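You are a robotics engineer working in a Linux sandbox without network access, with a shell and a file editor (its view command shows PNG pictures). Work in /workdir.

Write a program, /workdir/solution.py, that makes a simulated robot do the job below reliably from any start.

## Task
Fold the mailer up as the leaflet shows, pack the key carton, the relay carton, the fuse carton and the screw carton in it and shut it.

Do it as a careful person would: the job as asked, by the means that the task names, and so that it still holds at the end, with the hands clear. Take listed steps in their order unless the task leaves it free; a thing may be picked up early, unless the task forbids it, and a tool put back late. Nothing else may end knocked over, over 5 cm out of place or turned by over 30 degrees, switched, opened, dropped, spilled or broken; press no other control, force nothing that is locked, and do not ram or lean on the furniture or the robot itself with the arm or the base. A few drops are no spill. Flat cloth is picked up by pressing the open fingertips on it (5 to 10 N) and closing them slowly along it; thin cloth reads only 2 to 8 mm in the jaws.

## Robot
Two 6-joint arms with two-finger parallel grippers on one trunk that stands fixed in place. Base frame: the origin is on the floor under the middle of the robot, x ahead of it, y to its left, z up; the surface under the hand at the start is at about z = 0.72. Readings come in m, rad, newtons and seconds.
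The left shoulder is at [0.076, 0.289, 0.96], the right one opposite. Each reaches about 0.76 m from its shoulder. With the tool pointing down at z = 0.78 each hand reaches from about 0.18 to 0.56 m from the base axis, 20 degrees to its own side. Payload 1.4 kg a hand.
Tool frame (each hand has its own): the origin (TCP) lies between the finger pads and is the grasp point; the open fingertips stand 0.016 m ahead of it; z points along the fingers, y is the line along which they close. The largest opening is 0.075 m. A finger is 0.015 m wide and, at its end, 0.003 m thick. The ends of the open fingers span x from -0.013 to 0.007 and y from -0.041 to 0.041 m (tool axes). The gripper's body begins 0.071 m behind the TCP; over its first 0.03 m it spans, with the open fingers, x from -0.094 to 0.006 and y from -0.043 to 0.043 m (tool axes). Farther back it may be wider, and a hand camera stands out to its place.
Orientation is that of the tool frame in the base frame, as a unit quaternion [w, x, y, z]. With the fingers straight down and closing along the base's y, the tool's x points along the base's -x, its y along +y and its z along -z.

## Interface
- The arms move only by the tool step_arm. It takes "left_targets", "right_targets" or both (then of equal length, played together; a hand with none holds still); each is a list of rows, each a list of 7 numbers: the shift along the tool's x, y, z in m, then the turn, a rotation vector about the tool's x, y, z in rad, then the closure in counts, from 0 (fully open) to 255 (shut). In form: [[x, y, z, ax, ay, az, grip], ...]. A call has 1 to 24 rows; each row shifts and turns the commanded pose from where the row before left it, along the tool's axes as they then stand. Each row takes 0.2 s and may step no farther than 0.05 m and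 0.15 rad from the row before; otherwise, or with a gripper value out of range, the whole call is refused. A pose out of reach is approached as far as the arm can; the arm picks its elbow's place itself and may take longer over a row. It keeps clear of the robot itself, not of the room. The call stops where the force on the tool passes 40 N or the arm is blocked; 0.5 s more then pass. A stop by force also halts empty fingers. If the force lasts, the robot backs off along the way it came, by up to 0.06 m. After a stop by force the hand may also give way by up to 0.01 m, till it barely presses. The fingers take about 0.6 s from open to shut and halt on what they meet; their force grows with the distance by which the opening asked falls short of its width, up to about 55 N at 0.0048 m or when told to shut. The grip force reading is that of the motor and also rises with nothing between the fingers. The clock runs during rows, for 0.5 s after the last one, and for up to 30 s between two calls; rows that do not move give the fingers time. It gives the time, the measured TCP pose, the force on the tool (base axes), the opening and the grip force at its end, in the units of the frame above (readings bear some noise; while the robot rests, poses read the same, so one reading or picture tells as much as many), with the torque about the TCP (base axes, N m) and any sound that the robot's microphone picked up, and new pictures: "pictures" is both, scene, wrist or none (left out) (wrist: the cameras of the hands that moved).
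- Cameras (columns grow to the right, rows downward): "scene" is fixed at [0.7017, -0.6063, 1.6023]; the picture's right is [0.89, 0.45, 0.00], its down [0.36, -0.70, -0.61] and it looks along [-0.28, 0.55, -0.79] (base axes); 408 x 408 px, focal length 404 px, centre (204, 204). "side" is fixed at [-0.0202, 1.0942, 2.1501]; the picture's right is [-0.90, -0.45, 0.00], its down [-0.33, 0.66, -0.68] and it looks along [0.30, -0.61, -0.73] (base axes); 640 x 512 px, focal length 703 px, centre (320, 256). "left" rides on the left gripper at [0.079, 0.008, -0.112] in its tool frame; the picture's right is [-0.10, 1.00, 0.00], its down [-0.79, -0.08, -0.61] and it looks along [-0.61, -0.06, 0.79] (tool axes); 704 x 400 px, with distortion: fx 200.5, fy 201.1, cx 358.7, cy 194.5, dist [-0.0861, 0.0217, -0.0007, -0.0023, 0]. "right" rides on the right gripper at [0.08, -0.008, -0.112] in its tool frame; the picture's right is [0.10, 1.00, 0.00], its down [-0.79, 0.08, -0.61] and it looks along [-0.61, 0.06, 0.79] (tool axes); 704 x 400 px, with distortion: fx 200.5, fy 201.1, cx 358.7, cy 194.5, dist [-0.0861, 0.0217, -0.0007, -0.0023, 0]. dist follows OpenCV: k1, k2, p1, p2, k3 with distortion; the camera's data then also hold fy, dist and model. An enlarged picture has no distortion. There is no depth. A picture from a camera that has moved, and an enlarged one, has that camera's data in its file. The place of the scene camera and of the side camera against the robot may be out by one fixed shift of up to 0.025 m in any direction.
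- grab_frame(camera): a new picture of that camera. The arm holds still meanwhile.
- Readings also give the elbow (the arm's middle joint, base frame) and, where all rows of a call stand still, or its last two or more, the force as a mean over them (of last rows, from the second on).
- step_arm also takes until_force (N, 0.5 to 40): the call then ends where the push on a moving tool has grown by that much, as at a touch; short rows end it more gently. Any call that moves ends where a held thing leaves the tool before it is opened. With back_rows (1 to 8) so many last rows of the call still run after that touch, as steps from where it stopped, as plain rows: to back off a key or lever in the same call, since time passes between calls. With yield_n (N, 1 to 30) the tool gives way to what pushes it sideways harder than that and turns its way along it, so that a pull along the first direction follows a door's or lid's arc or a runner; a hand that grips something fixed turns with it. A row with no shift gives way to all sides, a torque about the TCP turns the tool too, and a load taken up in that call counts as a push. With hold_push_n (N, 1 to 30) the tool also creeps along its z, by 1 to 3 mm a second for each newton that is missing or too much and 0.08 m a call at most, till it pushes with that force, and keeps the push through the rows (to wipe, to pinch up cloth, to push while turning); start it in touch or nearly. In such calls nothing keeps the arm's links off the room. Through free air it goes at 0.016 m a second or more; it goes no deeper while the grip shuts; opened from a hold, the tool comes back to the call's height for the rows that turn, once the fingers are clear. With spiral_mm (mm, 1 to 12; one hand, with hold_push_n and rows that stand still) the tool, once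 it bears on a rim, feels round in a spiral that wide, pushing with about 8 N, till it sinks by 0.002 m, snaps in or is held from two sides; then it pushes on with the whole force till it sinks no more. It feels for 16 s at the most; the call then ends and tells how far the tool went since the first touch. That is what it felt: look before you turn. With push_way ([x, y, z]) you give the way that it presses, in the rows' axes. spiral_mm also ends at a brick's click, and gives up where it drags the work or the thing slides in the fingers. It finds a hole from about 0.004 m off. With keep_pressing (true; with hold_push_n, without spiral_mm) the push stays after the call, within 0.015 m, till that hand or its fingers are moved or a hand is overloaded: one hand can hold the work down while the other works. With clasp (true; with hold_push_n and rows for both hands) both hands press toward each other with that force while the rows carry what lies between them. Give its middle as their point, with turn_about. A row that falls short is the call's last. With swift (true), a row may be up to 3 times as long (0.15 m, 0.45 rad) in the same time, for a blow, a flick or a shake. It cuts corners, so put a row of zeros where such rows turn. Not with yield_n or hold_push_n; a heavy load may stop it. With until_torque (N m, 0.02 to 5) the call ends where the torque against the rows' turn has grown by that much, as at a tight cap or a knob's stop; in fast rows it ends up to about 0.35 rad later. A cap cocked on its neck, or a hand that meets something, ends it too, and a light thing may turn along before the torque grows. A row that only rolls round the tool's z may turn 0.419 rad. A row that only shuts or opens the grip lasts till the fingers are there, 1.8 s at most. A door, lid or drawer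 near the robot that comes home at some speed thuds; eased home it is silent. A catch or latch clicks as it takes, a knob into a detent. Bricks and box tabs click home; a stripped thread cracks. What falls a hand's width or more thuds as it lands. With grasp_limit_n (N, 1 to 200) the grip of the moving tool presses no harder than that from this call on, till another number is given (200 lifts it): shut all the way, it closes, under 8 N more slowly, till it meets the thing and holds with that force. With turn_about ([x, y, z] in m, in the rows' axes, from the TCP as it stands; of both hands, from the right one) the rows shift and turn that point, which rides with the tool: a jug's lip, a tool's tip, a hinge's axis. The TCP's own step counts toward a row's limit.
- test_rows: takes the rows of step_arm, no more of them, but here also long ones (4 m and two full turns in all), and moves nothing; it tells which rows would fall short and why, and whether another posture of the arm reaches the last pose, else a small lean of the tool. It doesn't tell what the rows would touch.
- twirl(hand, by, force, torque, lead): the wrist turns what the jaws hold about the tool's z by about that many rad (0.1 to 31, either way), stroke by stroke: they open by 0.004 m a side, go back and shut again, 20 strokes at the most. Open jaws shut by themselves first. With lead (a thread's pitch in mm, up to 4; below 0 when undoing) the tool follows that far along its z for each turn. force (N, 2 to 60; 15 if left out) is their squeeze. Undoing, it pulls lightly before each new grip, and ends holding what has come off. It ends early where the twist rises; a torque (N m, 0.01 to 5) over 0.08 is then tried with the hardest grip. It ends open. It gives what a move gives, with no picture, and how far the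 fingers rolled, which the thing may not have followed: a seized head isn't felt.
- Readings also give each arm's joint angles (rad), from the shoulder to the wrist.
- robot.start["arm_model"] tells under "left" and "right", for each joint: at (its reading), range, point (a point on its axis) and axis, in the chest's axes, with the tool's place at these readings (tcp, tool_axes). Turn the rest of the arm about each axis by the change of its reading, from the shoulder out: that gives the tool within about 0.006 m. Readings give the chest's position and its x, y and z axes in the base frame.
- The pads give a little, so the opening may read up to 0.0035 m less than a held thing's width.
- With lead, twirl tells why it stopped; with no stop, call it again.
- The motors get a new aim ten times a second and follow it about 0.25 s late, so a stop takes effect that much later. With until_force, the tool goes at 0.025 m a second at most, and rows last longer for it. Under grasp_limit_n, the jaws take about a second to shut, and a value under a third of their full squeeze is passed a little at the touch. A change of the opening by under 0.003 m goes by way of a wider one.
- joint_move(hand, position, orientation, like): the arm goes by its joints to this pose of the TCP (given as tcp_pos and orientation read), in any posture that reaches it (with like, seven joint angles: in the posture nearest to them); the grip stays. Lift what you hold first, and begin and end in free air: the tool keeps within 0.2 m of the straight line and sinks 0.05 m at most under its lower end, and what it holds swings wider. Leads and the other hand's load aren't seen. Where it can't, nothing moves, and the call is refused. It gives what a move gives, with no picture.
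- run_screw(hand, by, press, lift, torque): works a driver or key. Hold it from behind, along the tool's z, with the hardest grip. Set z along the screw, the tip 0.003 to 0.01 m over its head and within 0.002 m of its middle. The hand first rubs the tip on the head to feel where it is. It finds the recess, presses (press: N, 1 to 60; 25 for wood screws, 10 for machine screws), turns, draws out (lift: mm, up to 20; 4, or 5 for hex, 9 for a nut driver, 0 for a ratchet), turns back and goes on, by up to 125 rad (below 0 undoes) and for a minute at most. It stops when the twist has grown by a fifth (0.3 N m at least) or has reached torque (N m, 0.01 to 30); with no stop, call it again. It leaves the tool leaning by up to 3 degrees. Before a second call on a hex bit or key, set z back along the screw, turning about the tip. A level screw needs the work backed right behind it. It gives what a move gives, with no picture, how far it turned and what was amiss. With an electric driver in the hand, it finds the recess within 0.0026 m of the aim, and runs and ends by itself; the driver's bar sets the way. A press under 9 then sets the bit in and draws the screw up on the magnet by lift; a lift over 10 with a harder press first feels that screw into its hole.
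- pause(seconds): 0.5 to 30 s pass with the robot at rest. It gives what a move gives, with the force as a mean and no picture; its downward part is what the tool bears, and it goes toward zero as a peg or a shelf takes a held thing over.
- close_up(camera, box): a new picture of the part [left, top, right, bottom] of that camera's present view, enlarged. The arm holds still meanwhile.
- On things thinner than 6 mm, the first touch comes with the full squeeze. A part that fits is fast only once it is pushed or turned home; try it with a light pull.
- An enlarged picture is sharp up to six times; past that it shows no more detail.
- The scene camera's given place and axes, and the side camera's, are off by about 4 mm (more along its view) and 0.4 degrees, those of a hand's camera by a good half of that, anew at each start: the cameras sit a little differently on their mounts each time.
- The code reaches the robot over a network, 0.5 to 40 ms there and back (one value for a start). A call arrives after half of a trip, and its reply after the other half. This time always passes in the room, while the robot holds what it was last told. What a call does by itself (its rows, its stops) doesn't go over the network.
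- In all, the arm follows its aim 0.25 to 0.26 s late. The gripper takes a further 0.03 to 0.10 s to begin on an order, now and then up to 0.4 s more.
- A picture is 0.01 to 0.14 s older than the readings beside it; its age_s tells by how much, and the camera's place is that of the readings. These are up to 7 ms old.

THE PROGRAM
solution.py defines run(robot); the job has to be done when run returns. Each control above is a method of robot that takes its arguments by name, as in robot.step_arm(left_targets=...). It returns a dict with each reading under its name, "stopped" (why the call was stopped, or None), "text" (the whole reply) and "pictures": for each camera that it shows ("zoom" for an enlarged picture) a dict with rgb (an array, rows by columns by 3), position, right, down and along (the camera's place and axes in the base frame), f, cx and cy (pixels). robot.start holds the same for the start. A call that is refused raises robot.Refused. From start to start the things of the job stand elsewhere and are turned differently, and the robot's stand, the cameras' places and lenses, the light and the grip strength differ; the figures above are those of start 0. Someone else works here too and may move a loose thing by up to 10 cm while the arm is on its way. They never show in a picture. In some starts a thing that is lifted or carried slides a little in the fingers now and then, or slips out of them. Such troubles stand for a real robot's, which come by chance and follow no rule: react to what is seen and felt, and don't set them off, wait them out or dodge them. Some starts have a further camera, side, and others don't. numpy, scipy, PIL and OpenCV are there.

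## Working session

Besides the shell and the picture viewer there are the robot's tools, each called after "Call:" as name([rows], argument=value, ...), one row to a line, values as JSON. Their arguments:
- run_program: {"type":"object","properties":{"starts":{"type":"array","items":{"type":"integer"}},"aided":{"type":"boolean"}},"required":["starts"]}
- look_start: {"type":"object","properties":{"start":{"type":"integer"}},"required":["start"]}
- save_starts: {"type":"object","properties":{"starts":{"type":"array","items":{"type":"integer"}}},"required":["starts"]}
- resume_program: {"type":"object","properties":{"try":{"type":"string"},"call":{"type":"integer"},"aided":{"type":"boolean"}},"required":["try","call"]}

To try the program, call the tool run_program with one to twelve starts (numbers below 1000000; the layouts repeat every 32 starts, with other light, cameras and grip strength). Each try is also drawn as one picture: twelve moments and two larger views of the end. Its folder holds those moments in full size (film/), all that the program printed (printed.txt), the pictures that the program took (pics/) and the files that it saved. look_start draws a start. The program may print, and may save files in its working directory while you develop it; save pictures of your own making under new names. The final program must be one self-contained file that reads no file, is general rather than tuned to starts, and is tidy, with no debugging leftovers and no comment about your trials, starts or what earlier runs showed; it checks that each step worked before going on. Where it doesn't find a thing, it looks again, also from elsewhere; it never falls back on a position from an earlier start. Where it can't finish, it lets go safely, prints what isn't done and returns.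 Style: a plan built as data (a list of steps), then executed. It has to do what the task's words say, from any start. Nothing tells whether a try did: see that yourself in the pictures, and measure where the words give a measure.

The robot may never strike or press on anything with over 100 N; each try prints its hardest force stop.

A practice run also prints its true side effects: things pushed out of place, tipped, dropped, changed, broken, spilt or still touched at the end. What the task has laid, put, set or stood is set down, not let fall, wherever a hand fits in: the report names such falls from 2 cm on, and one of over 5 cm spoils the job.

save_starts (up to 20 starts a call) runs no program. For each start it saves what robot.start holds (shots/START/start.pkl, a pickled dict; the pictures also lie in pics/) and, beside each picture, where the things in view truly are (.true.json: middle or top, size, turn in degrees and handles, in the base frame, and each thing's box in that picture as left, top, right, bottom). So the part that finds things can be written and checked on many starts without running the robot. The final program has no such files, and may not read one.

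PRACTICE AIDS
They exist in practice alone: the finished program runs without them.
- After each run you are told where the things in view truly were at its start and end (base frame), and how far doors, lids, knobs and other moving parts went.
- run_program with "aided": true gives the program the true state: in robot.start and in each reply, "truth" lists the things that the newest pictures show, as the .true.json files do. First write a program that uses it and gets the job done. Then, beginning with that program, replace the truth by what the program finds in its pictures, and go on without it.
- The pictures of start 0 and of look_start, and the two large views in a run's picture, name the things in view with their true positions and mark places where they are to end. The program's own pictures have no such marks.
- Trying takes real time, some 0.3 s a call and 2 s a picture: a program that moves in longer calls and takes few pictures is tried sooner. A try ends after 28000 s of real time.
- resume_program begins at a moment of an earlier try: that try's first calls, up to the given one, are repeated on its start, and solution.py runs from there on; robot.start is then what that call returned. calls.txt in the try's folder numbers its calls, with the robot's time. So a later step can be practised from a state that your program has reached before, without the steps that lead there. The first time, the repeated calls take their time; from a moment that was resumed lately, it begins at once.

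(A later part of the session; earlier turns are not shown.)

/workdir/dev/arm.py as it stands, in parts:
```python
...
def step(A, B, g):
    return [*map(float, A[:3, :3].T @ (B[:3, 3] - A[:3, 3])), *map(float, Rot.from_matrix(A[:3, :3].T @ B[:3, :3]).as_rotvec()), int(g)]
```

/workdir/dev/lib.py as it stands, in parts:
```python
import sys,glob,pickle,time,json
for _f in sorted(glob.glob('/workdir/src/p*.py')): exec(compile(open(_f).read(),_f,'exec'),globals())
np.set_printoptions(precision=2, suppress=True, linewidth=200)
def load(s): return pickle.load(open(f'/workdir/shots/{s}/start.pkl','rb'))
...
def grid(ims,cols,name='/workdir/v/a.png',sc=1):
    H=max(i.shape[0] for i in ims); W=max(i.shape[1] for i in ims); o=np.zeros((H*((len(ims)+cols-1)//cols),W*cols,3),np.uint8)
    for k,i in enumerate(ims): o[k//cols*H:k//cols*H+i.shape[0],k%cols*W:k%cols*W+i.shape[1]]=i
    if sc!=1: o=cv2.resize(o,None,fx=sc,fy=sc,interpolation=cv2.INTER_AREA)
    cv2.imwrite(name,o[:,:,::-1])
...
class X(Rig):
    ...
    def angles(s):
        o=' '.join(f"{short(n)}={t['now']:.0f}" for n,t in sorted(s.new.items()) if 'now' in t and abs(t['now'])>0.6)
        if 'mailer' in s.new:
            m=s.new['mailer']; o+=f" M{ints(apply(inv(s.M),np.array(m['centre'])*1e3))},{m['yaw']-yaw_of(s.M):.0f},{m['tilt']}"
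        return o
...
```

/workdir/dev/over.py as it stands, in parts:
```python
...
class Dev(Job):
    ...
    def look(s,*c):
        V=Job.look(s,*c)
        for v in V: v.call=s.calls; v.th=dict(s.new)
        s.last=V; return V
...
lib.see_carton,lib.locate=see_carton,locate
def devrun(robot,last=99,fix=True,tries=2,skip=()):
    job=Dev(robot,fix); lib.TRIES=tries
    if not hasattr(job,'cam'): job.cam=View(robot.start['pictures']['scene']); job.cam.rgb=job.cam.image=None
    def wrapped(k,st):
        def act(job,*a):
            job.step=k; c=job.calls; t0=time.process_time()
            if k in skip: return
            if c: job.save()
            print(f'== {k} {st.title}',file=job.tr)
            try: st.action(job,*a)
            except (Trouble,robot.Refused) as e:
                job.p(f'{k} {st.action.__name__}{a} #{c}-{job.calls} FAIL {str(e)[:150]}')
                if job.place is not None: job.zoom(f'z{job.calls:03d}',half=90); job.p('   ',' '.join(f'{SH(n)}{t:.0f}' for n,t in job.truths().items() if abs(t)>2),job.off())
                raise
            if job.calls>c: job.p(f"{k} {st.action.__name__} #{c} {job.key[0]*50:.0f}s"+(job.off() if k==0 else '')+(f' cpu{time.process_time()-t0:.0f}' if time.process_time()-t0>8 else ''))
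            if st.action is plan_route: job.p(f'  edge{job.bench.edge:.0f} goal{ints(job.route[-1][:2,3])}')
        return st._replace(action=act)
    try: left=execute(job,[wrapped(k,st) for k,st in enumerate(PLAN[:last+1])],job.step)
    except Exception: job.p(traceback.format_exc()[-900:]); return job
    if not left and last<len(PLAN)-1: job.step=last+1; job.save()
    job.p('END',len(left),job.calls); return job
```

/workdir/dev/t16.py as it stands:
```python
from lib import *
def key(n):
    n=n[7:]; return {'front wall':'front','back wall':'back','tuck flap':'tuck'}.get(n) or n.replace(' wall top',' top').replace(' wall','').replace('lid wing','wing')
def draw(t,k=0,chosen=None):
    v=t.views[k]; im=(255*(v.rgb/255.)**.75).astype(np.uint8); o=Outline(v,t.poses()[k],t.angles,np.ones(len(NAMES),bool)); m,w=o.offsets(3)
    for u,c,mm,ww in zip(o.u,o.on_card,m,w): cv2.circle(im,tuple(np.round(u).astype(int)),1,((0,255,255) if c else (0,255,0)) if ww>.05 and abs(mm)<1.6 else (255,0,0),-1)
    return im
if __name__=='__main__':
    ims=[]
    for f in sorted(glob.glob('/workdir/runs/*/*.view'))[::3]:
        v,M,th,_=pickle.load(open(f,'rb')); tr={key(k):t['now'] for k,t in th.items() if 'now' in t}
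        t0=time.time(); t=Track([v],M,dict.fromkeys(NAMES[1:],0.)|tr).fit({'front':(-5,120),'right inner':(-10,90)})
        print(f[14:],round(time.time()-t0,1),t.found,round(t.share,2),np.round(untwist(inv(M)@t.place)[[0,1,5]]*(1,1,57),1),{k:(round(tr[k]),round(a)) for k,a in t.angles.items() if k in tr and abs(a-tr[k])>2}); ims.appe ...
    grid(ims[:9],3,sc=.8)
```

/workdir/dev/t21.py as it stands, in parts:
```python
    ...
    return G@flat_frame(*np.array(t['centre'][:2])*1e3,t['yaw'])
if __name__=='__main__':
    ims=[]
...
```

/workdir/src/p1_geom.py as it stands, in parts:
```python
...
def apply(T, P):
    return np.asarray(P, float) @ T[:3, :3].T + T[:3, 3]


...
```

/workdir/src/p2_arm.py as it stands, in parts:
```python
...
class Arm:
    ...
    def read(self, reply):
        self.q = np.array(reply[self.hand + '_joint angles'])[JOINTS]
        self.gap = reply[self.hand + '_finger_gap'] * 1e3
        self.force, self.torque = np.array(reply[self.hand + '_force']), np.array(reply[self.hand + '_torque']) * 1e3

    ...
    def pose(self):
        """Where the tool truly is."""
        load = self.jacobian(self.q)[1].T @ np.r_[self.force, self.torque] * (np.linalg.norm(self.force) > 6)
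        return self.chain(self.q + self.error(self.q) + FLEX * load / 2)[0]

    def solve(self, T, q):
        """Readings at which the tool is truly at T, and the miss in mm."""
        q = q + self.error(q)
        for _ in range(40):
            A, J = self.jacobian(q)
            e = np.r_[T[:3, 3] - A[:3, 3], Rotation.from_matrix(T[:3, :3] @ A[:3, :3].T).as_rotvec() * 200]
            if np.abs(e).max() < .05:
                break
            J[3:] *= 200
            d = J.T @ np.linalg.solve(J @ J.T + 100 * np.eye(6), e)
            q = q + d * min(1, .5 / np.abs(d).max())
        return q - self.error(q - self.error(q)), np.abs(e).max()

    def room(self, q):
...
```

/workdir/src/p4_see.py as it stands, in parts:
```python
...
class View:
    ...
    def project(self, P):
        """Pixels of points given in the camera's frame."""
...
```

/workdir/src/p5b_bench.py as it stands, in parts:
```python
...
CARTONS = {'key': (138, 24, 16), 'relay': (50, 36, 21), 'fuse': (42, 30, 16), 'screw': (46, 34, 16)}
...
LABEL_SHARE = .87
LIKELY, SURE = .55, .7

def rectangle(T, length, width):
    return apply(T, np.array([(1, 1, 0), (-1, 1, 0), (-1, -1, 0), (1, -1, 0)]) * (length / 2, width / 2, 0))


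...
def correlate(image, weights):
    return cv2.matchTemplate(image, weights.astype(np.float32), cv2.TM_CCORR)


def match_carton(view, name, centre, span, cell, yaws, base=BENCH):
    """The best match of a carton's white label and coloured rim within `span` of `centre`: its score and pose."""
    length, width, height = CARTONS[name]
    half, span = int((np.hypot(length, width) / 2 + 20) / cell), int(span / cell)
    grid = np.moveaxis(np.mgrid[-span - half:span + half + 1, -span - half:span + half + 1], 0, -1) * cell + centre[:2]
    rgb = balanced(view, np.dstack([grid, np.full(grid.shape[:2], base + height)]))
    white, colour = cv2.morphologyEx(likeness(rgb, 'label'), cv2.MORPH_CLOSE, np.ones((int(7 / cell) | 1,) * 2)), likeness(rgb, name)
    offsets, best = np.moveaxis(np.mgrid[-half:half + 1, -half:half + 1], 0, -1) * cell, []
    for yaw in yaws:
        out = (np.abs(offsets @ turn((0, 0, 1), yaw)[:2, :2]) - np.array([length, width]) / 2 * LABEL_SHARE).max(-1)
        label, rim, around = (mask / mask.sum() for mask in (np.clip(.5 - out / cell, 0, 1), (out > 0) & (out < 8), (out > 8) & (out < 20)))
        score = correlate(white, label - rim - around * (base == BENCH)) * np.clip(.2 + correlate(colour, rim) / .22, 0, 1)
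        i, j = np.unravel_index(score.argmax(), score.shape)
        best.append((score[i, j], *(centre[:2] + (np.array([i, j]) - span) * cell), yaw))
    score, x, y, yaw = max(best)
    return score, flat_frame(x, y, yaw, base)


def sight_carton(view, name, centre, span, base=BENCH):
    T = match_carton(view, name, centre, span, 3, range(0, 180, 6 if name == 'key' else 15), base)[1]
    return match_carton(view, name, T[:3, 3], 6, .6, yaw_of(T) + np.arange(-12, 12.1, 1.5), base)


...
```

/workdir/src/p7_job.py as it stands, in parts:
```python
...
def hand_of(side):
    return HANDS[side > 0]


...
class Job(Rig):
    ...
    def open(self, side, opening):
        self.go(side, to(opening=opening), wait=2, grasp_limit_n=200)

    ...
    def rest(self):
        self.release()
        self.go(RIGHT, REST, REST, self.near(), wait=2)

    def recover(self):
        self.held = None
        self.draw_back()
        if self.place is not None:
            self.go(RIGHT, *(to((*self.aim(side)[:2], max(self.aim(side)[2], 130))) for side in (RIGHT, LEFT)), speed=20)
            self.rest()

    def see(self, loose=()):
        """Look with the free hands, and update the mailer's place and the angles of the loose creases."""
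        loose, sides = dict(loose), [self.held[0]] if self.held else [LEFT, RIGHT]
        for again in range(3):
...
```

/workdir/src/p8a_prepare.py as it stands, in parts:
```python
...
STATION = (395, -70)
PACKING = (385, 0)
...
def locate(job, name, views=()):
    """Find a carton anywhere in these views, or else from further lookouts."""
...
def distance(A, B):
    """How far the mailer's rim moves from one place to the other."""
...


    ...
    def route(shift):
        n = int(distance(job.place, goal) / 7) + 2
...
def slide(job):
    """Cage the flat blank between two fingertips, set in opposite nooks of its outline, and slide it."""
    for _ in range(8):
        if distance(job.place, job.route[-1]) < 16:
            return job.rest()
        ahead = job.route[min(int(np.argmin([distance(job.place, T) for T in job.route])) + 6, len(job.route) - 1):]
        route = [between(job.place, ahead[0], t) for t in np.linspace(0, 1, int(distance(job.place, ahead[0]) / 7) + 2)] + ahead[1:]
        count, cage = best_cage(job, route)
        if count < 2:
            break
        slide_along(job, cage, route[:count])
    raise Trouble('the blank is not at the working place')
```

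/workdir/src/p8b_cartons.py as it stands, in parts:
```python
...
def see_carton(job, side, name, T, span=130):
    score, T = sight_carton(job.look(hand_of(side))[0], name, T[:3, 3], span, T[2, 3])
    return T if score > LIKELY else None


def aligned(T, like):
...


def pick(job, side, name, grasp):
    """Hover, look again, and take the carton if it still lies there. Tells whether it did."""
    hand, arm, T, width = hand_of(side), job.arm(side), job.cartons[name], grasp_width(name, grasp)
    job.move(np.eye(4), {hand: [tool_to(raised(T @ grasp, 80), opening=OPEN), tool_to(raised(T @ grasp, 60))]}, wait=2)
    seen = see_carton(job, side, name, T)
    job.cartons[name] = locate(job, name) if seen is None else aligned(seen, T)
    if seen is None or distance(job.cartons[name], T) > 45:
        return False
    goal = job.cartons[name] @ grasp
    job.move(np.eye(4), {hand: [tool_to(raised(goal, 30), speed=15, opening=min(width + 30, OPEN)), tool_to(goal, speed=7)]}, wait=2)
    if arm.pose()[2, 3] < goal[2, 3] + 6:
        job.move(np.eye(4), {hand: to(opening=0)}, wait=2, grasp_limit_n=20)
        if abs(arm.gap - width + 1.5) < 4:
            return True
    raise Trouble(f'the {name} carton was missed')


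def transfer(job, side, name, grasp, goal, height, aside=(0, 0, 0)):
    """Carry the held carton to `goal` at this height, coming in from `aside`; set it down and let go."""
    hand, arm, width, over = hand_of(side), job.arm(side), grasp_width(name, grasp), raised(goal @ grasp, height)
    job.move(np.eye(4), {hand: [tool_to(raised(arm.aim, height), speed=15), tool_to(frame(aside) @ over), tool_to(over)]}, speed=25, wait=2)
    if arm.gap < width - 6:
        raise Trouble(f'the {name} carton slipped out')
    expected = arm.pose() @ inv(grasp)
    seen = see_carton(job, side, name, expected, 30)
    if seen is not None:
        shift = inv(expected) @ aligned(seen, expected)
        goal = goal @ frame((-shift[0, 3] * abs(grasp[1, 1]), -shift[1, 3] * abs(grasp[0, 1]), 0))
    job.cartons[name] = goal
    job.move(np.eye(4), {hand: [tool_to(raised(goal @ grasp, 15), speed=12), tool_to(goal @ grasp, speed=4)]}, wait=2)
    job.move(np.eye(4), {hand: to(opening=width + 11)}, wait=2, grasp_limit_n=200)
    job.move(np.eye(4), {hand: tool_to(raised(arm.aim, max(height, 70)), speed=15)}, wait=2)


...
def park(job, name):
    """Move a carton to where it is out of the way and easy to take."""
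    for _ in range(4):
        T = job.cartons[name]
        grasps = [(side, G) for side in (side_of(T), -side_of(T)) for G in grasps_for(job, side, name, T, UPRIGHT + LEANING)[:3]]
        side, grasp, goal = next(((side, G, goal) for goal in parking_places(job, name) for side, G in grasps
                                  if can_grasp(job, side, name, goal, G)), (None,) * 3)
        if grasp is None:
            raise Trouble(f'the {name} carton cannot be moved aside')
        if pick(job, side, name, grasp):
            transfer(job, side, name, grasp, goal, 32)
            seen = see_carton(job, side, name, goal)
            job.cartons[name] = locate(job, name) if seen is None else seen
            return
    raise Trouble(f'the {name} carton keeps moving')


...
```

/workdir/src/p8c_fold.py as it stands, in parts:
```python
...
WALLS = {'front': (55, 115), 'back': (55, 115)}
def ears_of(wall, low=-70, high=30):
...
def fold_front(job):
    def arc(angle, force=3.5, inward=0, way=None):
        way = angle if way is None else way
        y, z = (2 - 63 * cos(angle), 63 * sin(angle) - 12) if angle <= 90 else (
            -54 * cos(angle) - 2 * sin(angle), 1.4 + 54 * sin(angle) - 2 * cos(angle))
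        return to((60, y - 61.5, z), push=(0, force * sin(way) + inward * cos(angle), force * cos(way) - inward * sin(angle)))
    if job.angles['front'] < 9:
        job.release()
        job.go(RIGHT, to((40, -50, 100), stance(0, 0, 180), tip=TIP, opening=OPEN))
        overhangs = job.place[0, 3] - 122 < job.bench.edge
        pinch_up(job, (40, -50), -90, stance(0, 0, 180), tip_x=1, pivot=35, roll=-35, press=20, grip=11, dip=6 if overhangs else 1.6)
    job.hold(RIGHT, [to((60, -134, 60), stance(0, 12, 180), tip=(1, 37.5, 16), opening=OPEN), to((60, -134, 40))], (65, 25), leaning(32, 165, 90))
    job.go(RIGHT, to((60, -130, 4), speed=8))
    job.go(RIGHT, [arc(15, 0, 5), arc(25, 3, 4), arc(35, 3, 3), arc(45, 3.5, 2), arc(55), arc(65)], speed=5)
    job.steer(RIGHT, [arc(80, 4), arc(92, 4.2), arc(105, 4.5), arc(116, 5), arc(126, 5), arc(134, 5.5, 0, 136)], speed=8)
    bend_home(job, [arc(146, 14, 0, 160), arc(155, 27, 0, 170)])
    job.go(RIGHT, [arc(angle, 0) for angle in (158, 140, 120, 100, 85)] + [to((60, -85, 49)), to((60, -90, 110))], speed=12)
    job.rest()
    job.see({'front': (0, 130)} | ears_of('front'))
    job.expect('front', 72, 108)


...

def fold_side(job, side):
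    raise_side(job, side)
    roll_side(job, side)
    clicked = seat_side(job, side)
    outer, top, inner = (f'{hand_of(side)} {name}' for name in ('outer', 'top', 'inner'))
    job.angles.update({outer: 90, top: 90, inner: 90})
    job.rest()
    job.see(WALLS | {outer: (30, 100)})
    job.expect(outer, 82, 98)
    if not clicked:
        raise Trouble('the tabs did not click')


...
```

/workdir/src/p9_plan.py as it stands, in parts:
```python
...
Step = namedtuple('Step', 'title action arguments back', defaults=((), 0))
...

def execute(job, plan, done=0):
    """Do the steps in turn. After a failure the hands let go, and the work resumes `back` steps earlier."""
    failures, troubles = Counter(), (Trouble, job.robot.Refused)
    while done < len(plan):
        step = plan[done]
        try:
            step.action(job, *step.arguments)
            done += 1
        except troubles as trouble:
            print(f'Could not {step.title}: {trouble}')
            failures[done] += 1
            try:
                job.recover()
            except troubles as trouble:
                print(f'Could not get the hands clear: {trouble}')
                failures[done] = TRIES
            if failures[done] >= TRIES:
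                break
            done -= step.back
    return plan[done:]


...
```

```bash
cd /workdir; sed -n '/== 6 slide/,/== 8 /p' runs/075_start33/trace.txt | cut -c1-130 | sed -n '1,45p'; sed -n '/== 8 /,/#163/p' runs/075_start33/trace.txt | cut -c1-150; grep -A20 '^#161 \|^#158 ' runs/075_start33/full.txt | grep right_joint; cat > dev/t25.py <<'E'
from lib import *
def revive(v): v.image=cv2.GaussianBlur(v.rgb.astype(np.float32),(0,0),.6); return v
if __name__=='__main__':
    ims=[]
    for f in sys.argv[1:]:
        d=pickle.load(open(f,'rb')); v=revive(d['views'][0]); sc,T=sight_carton(v,d['name'],d['T'][:3,3],(d['a'] or [130])[0],d['T'][2,3]); im=v.rgb.copy()
        for F,c in((d['T'],(255,0,0)),(T,(0,255,0))):
            cv2.polylines(im,[v.project(apply(inv(v.pose),rectangle(F,*CARTONS[d['name']][:2])+(0,0,CARTONS[d['name']][2]))).astype(np.int32)],True,c,1)
        cv2.putText(im,f'{f[-12:]} {sc:.2f}',(3,24),0,.9,(255,255,0),2); ims.append(im)
    grid(ims,3,sc=.55)
E
cd dev; python3 t25.py ../runs/075_start60/car035.pk ../runs/075_start48/car023.pk ../runs/075_start38/car032.pk ../runs/075_start33/car0{23,42,52}.pk
```

```text
== 6 slide the blank to the working place
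#68 124s slide_along:147 R[-173,-79,101] e[-1,-1,1] F[1,0,0] L[109,253,103] e[0,4,3] F[1,-1,-1] 
>>   see#70 0.93/541 mv[0,1],-0.3 d[0,1],-1.2 
#71 127s slide_along:152 R[-176,-77,1] e[-12,-7,1] F[-1,-2,3] L[101,247,0] e[2,4,0] F[2,1,1] 
#73 135s slide_along:155 R[-155,-2,2] e[-11,-12,2] F[-3,-3,5] L[248,31,1] e[-12,26,1] F[-2,6,8] 
#74 137s slide_along:156 R[-153,12,111] e[-2,2,1] F[0,0,-2] L[232,45,93] e[0,0,-2] F[1,-1,0] 
>>   see#76 0.96/485 mv[-22,22],16.1 d[-5,0],-0.7 
#77 142s slide_along:147 R[140,-90,99] e[-1,0,4] F[-2,0,0] L[-175,79,99] e[-3,0,-1] F[-1,1,0] 
>>   see#79 0.93/536 mv[2,-3],0.5 d[-3,-2],-0.2 
#80 145s slide_along:152 R[163,-74,2] e[-1,-4,2] F[-1,-2,2] L[-177,81,3] e[-13,11,3] F[-2,3,4] 
#83 157s slide_along:155 R[-53,-142,0] e[1,-1,0] F[1,-2,0] L[31,204,1] e[2,3,1] F[1,2,2] 
#84 159s slide_along:156 R[-59,-147,111] e[0,0,1] F[0,0,-1] L[13,216,108] e[-3,3,-1] F[0,0,-1] 
>>   see#86 0.87/587 mv[-1,13],2.4 d[0,-2],-0.6 
#87 160s slide_along:147 R[169,-80,99] e[-3,-2,-1] F[1,-2,0] L[-181,59,99] e[-1,-4,1] F[1,1,0] 
>>   see#89 0.87/560 mv[0,1],-0.0 d[0,-1],-0.7 
#90 164s slide_along:152 R[169,-82,0] e[5,-12,0] F[1,-2,3] L[-170,71,0] e[-6,1,0] F[-3,-2,2] 
#91 166s slide_along:155 R[159,-84,0] e[-1,4,0] F[1,1,1] L[-162,64,0] e[-3,4,0] F[-1,1,2] 
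#92 168s slide_along:156 R[165,-95,110] e[-1,-1,0] F[0,0,-1] L[-176,51,109] e[-4,0,0] F[0,-1,0] 
>>   see#94 0.88/586 mv[-3,13],2.0 d[0,-2],-1.0 
#95 170s slide_along:147 R[171,-81,97] e[-1,-2,-3] F[0,-1,0] L[-182,62,100] e[-2,0,2] F[0,0,0] 
>>   see#97 0.87/562 mv[0,0],0.0 d[0,-2],-1.0 
#98 173s slide_along:152 R[169,-82,0] e[5,-12,0] F[2,-3,3] L[-168,70,0] e[-4,0,0] F[0,0,2] 
#99 175s slide_along:155 R[160,-84,0] e[-2,2,0] F[2,1,0] L[-160,63,0] e[-3,2,0] F[-3,2,3] 
#100 177s slide_along:156 R[166,-93,110] e[-2,0,0] F[0,0,-1] L[-172,51,107] e[-1,0,-1] F[1,0,-1] 
>>   see#102 0.90/597 mv[-3,10],1.4 d[0,-2],-0.6 
#103 180s slide:166 R[198,-37,120] e[-1,-2,0] F[0,0,1] L[-201,-25,120] e[0,0,0] F[-1,1,0] 
>> 6 slide #66 180s
== 7 fold the front wall up
#104 183s fold_front:51 R[42,-50,99] e[2,0,-1] F[1,-1,0] 
#105 185s pinch_up:19 R[43,-49,35] e[3,-1,0] F[0,0,0] 
#107 188s pinch_up:21 R[38,-50,3] e[3,-2,-1] F[1,-6,24] 
#108 194s pinch_up:23 R[38,-48,3] e[2,0,0] F[1,-4,22] gap69.8 
#109 196s pinch_up:24 R[40,-52,3] e[4,-4,-1] F[1,-8,22] gap69.7 
#110 199s pinch_up:25 R[40,-36,-7] e[4,12,-11] F[2,-5,15] gap33.7 
#111 201s pinch_up:27 R[37,-54,5] e[1,-6,1] F[0,1,10] 
#112 203s pinch_up:28 R[36,-50,61] e[1,-2,0] F[-1,1,-1] 
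>> 7 fold_front() #103-112 FAIL the edge slipped from the fingers
>>       d[1,-2],-0.6
#115 205s - L[-201,-26,120] e[-1,-1,0] F[0,1,-1] R[37,-51,61] e[1,-2,-1] F[0,2,-1] 
#116 207s - L[-217,-28,190] e[-1,-1,0] F[0,0,-2] R[36,-50,137] e[0,-1,0] F[0,0,-2] 
#117 208s - R[36,-50,137] e[0,-1,0] F[0,0,0] L[-217,-27,191] e[-1,0,0] F[0,0,0] 
#118 212s - R[196,-37,118] e[-3,-2,-2] F[-1,0,1] L[-200,-27,120] e[0,-2,0] F[0,0,1] 
== 7 fold the front wall up
#119 215s fold_front:51 R[39,-51,100] e[-1,-1,0] F[1,-1,0] 
#120 216s pinch_up:19 R[39,-50,35] e[-1,-1,0] F[1,0,1] 
== 8 lift the back wall
#143 267s start_back:75 R[117,120,110] e[-3,0,0] F[1,-2,1] 
#144 269s pinch_up:19 R[71,198,36] e[-3,1,1] F[0,-3,0] 
#146 272s pinch_up:21 R[68,193,1] e[-8,-4,0] F[2,0,20] 
#147 278s pinch_up:23 R[66,194,2] e[-11,-3,1] F[3,1,19] gap67.4 
#148 281s pinch_up:24 R[68,192,1] e[-9,-4,1] F[7,-2,20] gap67.2 
#149 282s pinch_up:25 R[67,195,1] e[-9,-2,1] F[6,-2,20] gap62.9 
#150 284s pinch_up:27 R[76,195,5] e[0,-1,4] F[0,1,12] 
#151 286s pinch_up:28 R[74,195,54] e[-2,-2,-5] F[0,3,0] 
#152 291s start_back:77 R[163,188,48] e[-2,-2,-2] F[-1,-2,0] L[-57,-20,1] e[-2,-5,-1] F[0,1,25] 
#153 293s start_back:78 R[159,189,4] e[-1,-1,1] F[-1,-1,0] 
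#154 298s start_back:79 R[98,193,5] e[1,3,2] F[3,6,0] 
#155 302s start_back:80 R[100,103,114] e[3,-1,-8] F[0,4,-2] 
#156 305s start_back:81 R[191,182,45] e[1,0,-3] F[-2,-4,1] 
#157 307s start_back:82 R[201,-30,122] e[1,0,2] F[1,2,0] 
#158 311s start_back:83 L[-202,-32,121] e[-2,-2,1] F[0,2,0] 
#159 312s start_back:83 R[200,-37,120] e[1,-1,0] F[-1,1,0] L[-202,-26,120] e[-2,-2,0] F[0,-2,0] 
>>   see#161 0.87/654 mv[0,1],0.0 d[0,-1],-0.2 B30 lbe-2(0) rbe-3(0) 
>> 8 start_back #142 312s
== 9 fold the back wall up
#162 316s fold_back:99 R[175,205,34] e[0,3,-1] F[0,0,1] !!room[-0.16  1.89 -0.25  1.13  0.65  0.43] L[-183,-17,0] e[-3,-2,-2] F[0,-1,22] 
>>   #162 316s fold_back:99 R[175,205,34] e[0,3,-1] F[0,0,1] !!room[-0.16  1.89 -0.25  1.13  0.65  0.43] L[-183,-17,0] e[-3,-2,-2] F[0,-1,22] 
#163 322s fold_back:100 R[75,44,120] e[0,-12,-11] F[0,4,0] !!room[ 0.14  1.78 -0.7   2.04  0.95 -0.12] 
right_joint angles: [-0.138, 0.438, 0.0, 1.859, 0.826, 1.082, -0.321]
right_joint angles: [-0.159, 1.415, 0.0, 0.716, 0.63, 0.653, 0.431]
```

View /workdir/v/a.png

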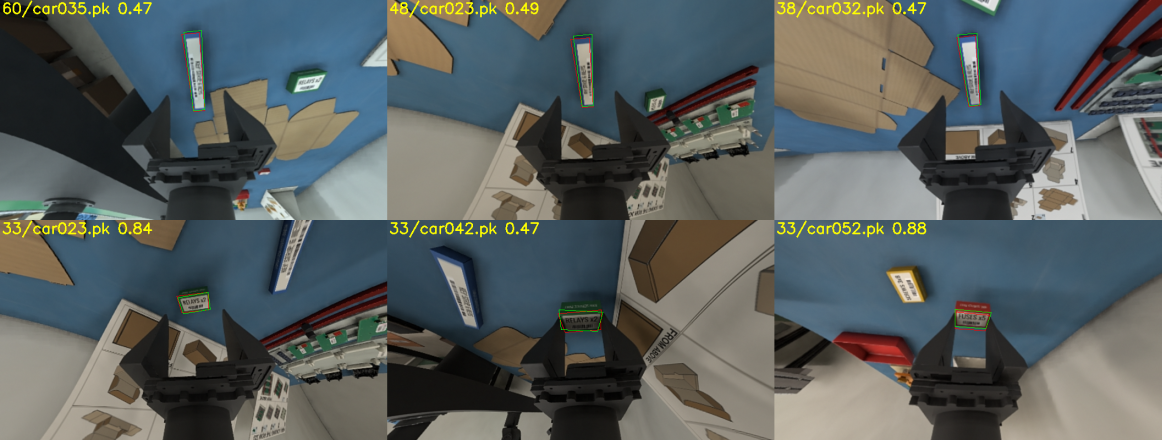

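```bash
cd /workdir; python3 - <<'E'
def sub(f,*pairs):
    p='/workdir/src/'+f; s=open(p).read()
    for a,b in pairs:
        assert a in s,(f,a); s=s.replace(a,b)
    open(p,'w').write(s)
sub('p2_arm.py',("            q = q + d * min(1, .5 / np.abs(d).max())\n","            q = q + d * min(1, .5 / np.abs(d).max())\n            q[2] = max(q[2], .3)\n"))
sub('p5b_bench.py',("correlate(colour, rim) / .22","correlate(colour, rim) / (.08 if name == 'key' else .2)"))
sub('p8b_cartons.py',("""    score, T = sight_carton(job.look(hand_of(side))[0], name, T[:3, 3], span, T[2, 3])
    return T if score > LIKELY else None""","""    score, seen = sight_carton(job.look(hand_of(side))[0], name, T[:3, 3], span, T[2, 3])
    return aligned(seen, T) if score + .2 * (distance(aligned(seen, T), T) < 40) > LIKELY else None"""),
 ("locate(job, name) if seen is None else aligned(seen, T)","locate(job, name) if seen is None else seen"),
 ("inv(expected) @ aligned(seen, expected)","inv(expected) @ seen"))
sub('p8a_prepare.py',("job.route[-1]) < 16:","job.route[-1]) < 24:"))
sub('p7_job.py',("    def recover(self):\n","    def recover(self, creases):\n        \"\"\"Get the hands clear, and see how things stand.\"\"\"\n"),
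 ("            self.rest()\n\n    def see(","            self.rest()\n        if creases is not None:\n            self.see(creases)\n\n    def see("))
sub('p8c_fold.py',("    if job.angles['front'] < 9:","    if job.angles['front'] > 72:\n        return\n    if job.angles['front'] < 9:"))
p='/workdir/src/p9_plan.py'; s=open(p).read(); a=s.index('Step = '); b=s.index('def execute')
s=s[:a]+'''Step = namedtuple('Step', 'title action arguments creases back', defaults=((), None, 0))
TRIES = 4
LID = {'back': (60, 115), 'lid': (-20, 95), 'left wing': (0, 140), 'right wing': (0, 140), 'tuck': (0, 120)}
PLAN = [
    Step('find the mailer and the cartons', survey),
    Step('choose the working place', plan_route),
    *[Step(f'clear the way of the {name} carton', clear, (name,)) for name in CARTONS],
    Step('slide the blank to the working place', slide, (), {}),
    Step('fold the front wall up', fold_front, (), {'front': (0, 130)} | ears_of('front'), back=1),
    Step('lift the back wall', start_back, (), {'back': (0, 70)}),
    Step('fold the back wall up', fold_back, (), {'back': (0, 120)} | ears_of('back'), back=1),
    Step('bring the mailer within reach of both hands', carry, (STATION,), WALLS),
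    *[Step(f'fold the {hand_of(side)} {wall} ear in', fold_ear, (side, wall), WALLS | {f'{hand_of(side)} {wall} ear': (-60, 130)})
      for side in (RIGHT, LEFT) for wall in ('back', 'front')],
    Step('square the front wall', square_front, (), WALLS),
    Step('square the back wall', square_back, (), WALLS),
    *[Step(f'fold the {hand_of(side)} side wall up and lock it', fold_side, (side,), side_creases(side)) for side in (RIGHT, LEFT)],
    Step('bring the box in front of the robot', carry, (PACKING,), WALLS),
    *[Step(f'pack the {name} carton', pack, (name,), {}) for name in CARTONS],
    Step('fold the right wing', fold_wing, (RIGHT,), LID),
    Step('fold the left wing and the tuck flap', fold_tuck, (), LID),
    Step('swing the lid down', swing_lid, (), LID, back=1),
    Step('press the lid shut', press_lid, (), LID, back=2)]


'''+s[b:].replace("job.recover()","job.recover(step.creases)")
open(p,'w').write(s)
sub('p8c_fold.py',("def fold_side(job, side):",'''def side_creases(side):
    return {f'{hand_of(side)} {name}': (0, 100) for name in ('outer', 'top', 'inner')}


def fold_side(job, side):'''),("(f'{hand_of(side)} {name}' for name in ('outer', 'top', 'inner'))\n    job.angles","side_creases(side)\n    job.angles"))
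E
cat > dev/sub.py <<'E'
def sub(f,*pairs):
    p='/workdir/src/'+f; s=open(p).read()
    for a,b in pairs:
        assert a in s,(f,a); s=s.replace(a,b)
    open(p,'w').write(s)
def cut(f,a,b,new):
    p='/workdir/src/'+f; s=open(p).read(); i=s.index(a); j=s.index(b,i+1) if b else len(s); open(p,'w').write(s[:i]+new+s[j:])
E
sed -n '/^#120 /,/^#142 /p' runs/075_start33/trace.txt | cut -c1-120 | head -9; cd dev; python3 - <<'E'
from t25 import *
for f in ['../runs/075_start60/car035.pk','../runs/075_start48/car023.pk','../runs/075_start38/car032.pk','../runs/075_start33/car042.pk']:
    d=pickle.load(open(f,'rb')); print(sight_carton(revive(d['views'][0]),d['name'],d['T'][:3,3],(d['a'] or [130])[0],d['T'][2,3])[0])
for s in (60,48,38,33):
    d=pickle.load(open(sorted(glob.glob(f'../runs/075_start{s}/sur*.pk'))[0],'rb'))
    for k in CARTONS:
        t=np.array(d['th'][k+' carton']['centre'][:2])*1e3; o=[sight_carton(revive(v),k,v.pose[:3,3]+100*v.pose[:3,2],300) for v in d['views']]
        print(s,k[0],' '.join(f"{'*' if np.linalg.norm(T[:2,3]-t)<30 else '!'}{sc*100:.0f}" for sc,T in o if sc>.45),end=' | ')
    print()
E
python3 dry2.py 99 "[28]"
```

```text
#120 216s pinch_up:19 R[39,-50,35] e[-1,-1,0] F[1,0,1] 
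#122 220s pinch_up:21 R[37,-49,3] e[1,-1,-1] F[0,-6,23] 
#123 225s pinch_up:23 R[37,-48,3] e[2,1,-1] F[1,-4,22] gap70.2 
#124 228s pinch_up:24 R[37,-52,3] e[2,-3,-1] F[1,-7,20] gap70.2 
#125 229s pinch_up:25 R[40,-51,0] e[5,-3,-3] F[3,-9,19] gap65.2 
#126 231s pinch_up:27 R[38,-56,4] e[3,-8,0] F[2,-2,9] 
#127 233s pinch_up:28 R[35,-49,63] e[-1,0,1] F[-1,1,0] 
#128 238s fold_front:54 R[62,-135,37] e[2,-1,-3] F[1,-1,0] L[-68,21,1] e[-3,-4,-1] F[-1,-1,23] 
#129 240s fold_front:55 R[61,-131,3] e[1,-1,-1] F[0,0,1] 
0.7721694
0.79937404
0.8138485
0.4705551
60 k *66 *68 *65 *67 | 60 r *83 *84 *84 *83 *83 !69 | 60 f *71 *76 *79 *77 *67 !47 *77 | 60 s *72 !58 *70 !45 *74 | 
48 k *57 *65 *81 *72 *68 | 48 r *84 *83 | 48 f *79 *70 *84 *58 | 48 s *78 !66 !61 *64 *69 | 
38 k *83 *46 | 38 r *84 *84 *84 *84 *82 | 38 f *68 *60 *65 *62 | 38 s *55 !49 *78 *83 *73 *79 *71 *75 | 
33 k *79 *76 *49 | 33 r *82 *49 *66 *82 *80 | 33 f *69 *81 *84 *80 *81 *73 | 33 s *66 *89 *89 !55 *71 !58 *66 | 
28 edge166 st[395,-70] k[260,260] 2:0.06,lP,transfer:76 r[520,260] f[480,-380] s[320,-440] 20:0.06,lP,pick:56 t=722 cpu6
```

```bash
cd /workdir/dev; python3 - <<'E'
from sub import *
sub('p5b_bench.py',("        score = correlate(white, label - rim - around * (base == BENCH)) * np.clip(.2 + correlate(colour, rim) / (.08 if name == 'key' else .2), 0, 1)\n",
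"        score = correlate(white, label - rim) * np.clip(.2 + correlate(colour, rim) / (.08 if name == 'key' else .2), 0, 1)\n        score -= correlate(white + .5 * colour, around) if base == BENCH else 0\n"))
E
python3 - <<'E'
from t25 import *
for s in (60,48,38,33):
    d=pickle.load(open(sorted(glob.glob(f'../runs/075_start{s}/sur*.pk'))[0],'rb'))
    for k in CARTONS:
        t=np.array(d['th'][k+' carton']['centre'][:2])*1e3; o=[sight_carton(revive(v),k,v.pose[:3,3]+100*v.pose[:3,2],300) for v in d['views']]
        print(s,k[0],' '.join(f"{'*' if np.linalg.norm(T[:2,3]-t)<30 else '!'}{sc*100:.0f}" for sc,T in o if sc>.4),end=' | ')
    print()
E
sed -i 's/def devrun(robot,last=99,fix=True,tries=2/def devrun(robot,last=99,fix=True,tries=3/' over.py
```

```text
60 k *66 *68 *65 *65 | 60 r *80 *83 *84 *77 *76 !53 | 60 f *69 *75 *79 *72 *66 !46 *75 | 60 s *70 !53 *70 !44 *74 | 
48 k *57 *65 *80 *72 *67 | 48 r *84 *83 | 48 f *79 *68 *84 *57 | 48 s *76 !57 !51 *64 *67 | 
38 k *80 *44 *44 | 38 r *82 *82 *84 *83 *81 | 38 f *67 *60 *65 *61 | 38 s *52 *78 *83 *72 *79 *67 *71 | 
33 k *78 *76 *49 | 33 r *78 *49 *61 *80 *78 | 33 f *67 *79 *83 *71 *77 *71 | 33 s *62 *84 *86 !49 *70 !50 *66 | 
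```

```bash
cd /workdir; sed -i 's/LIKELY, SURE = .55, .7/LIKELY, SURE = .55, .64/' src/p5b_bench.py
```

```text
(no output)
```

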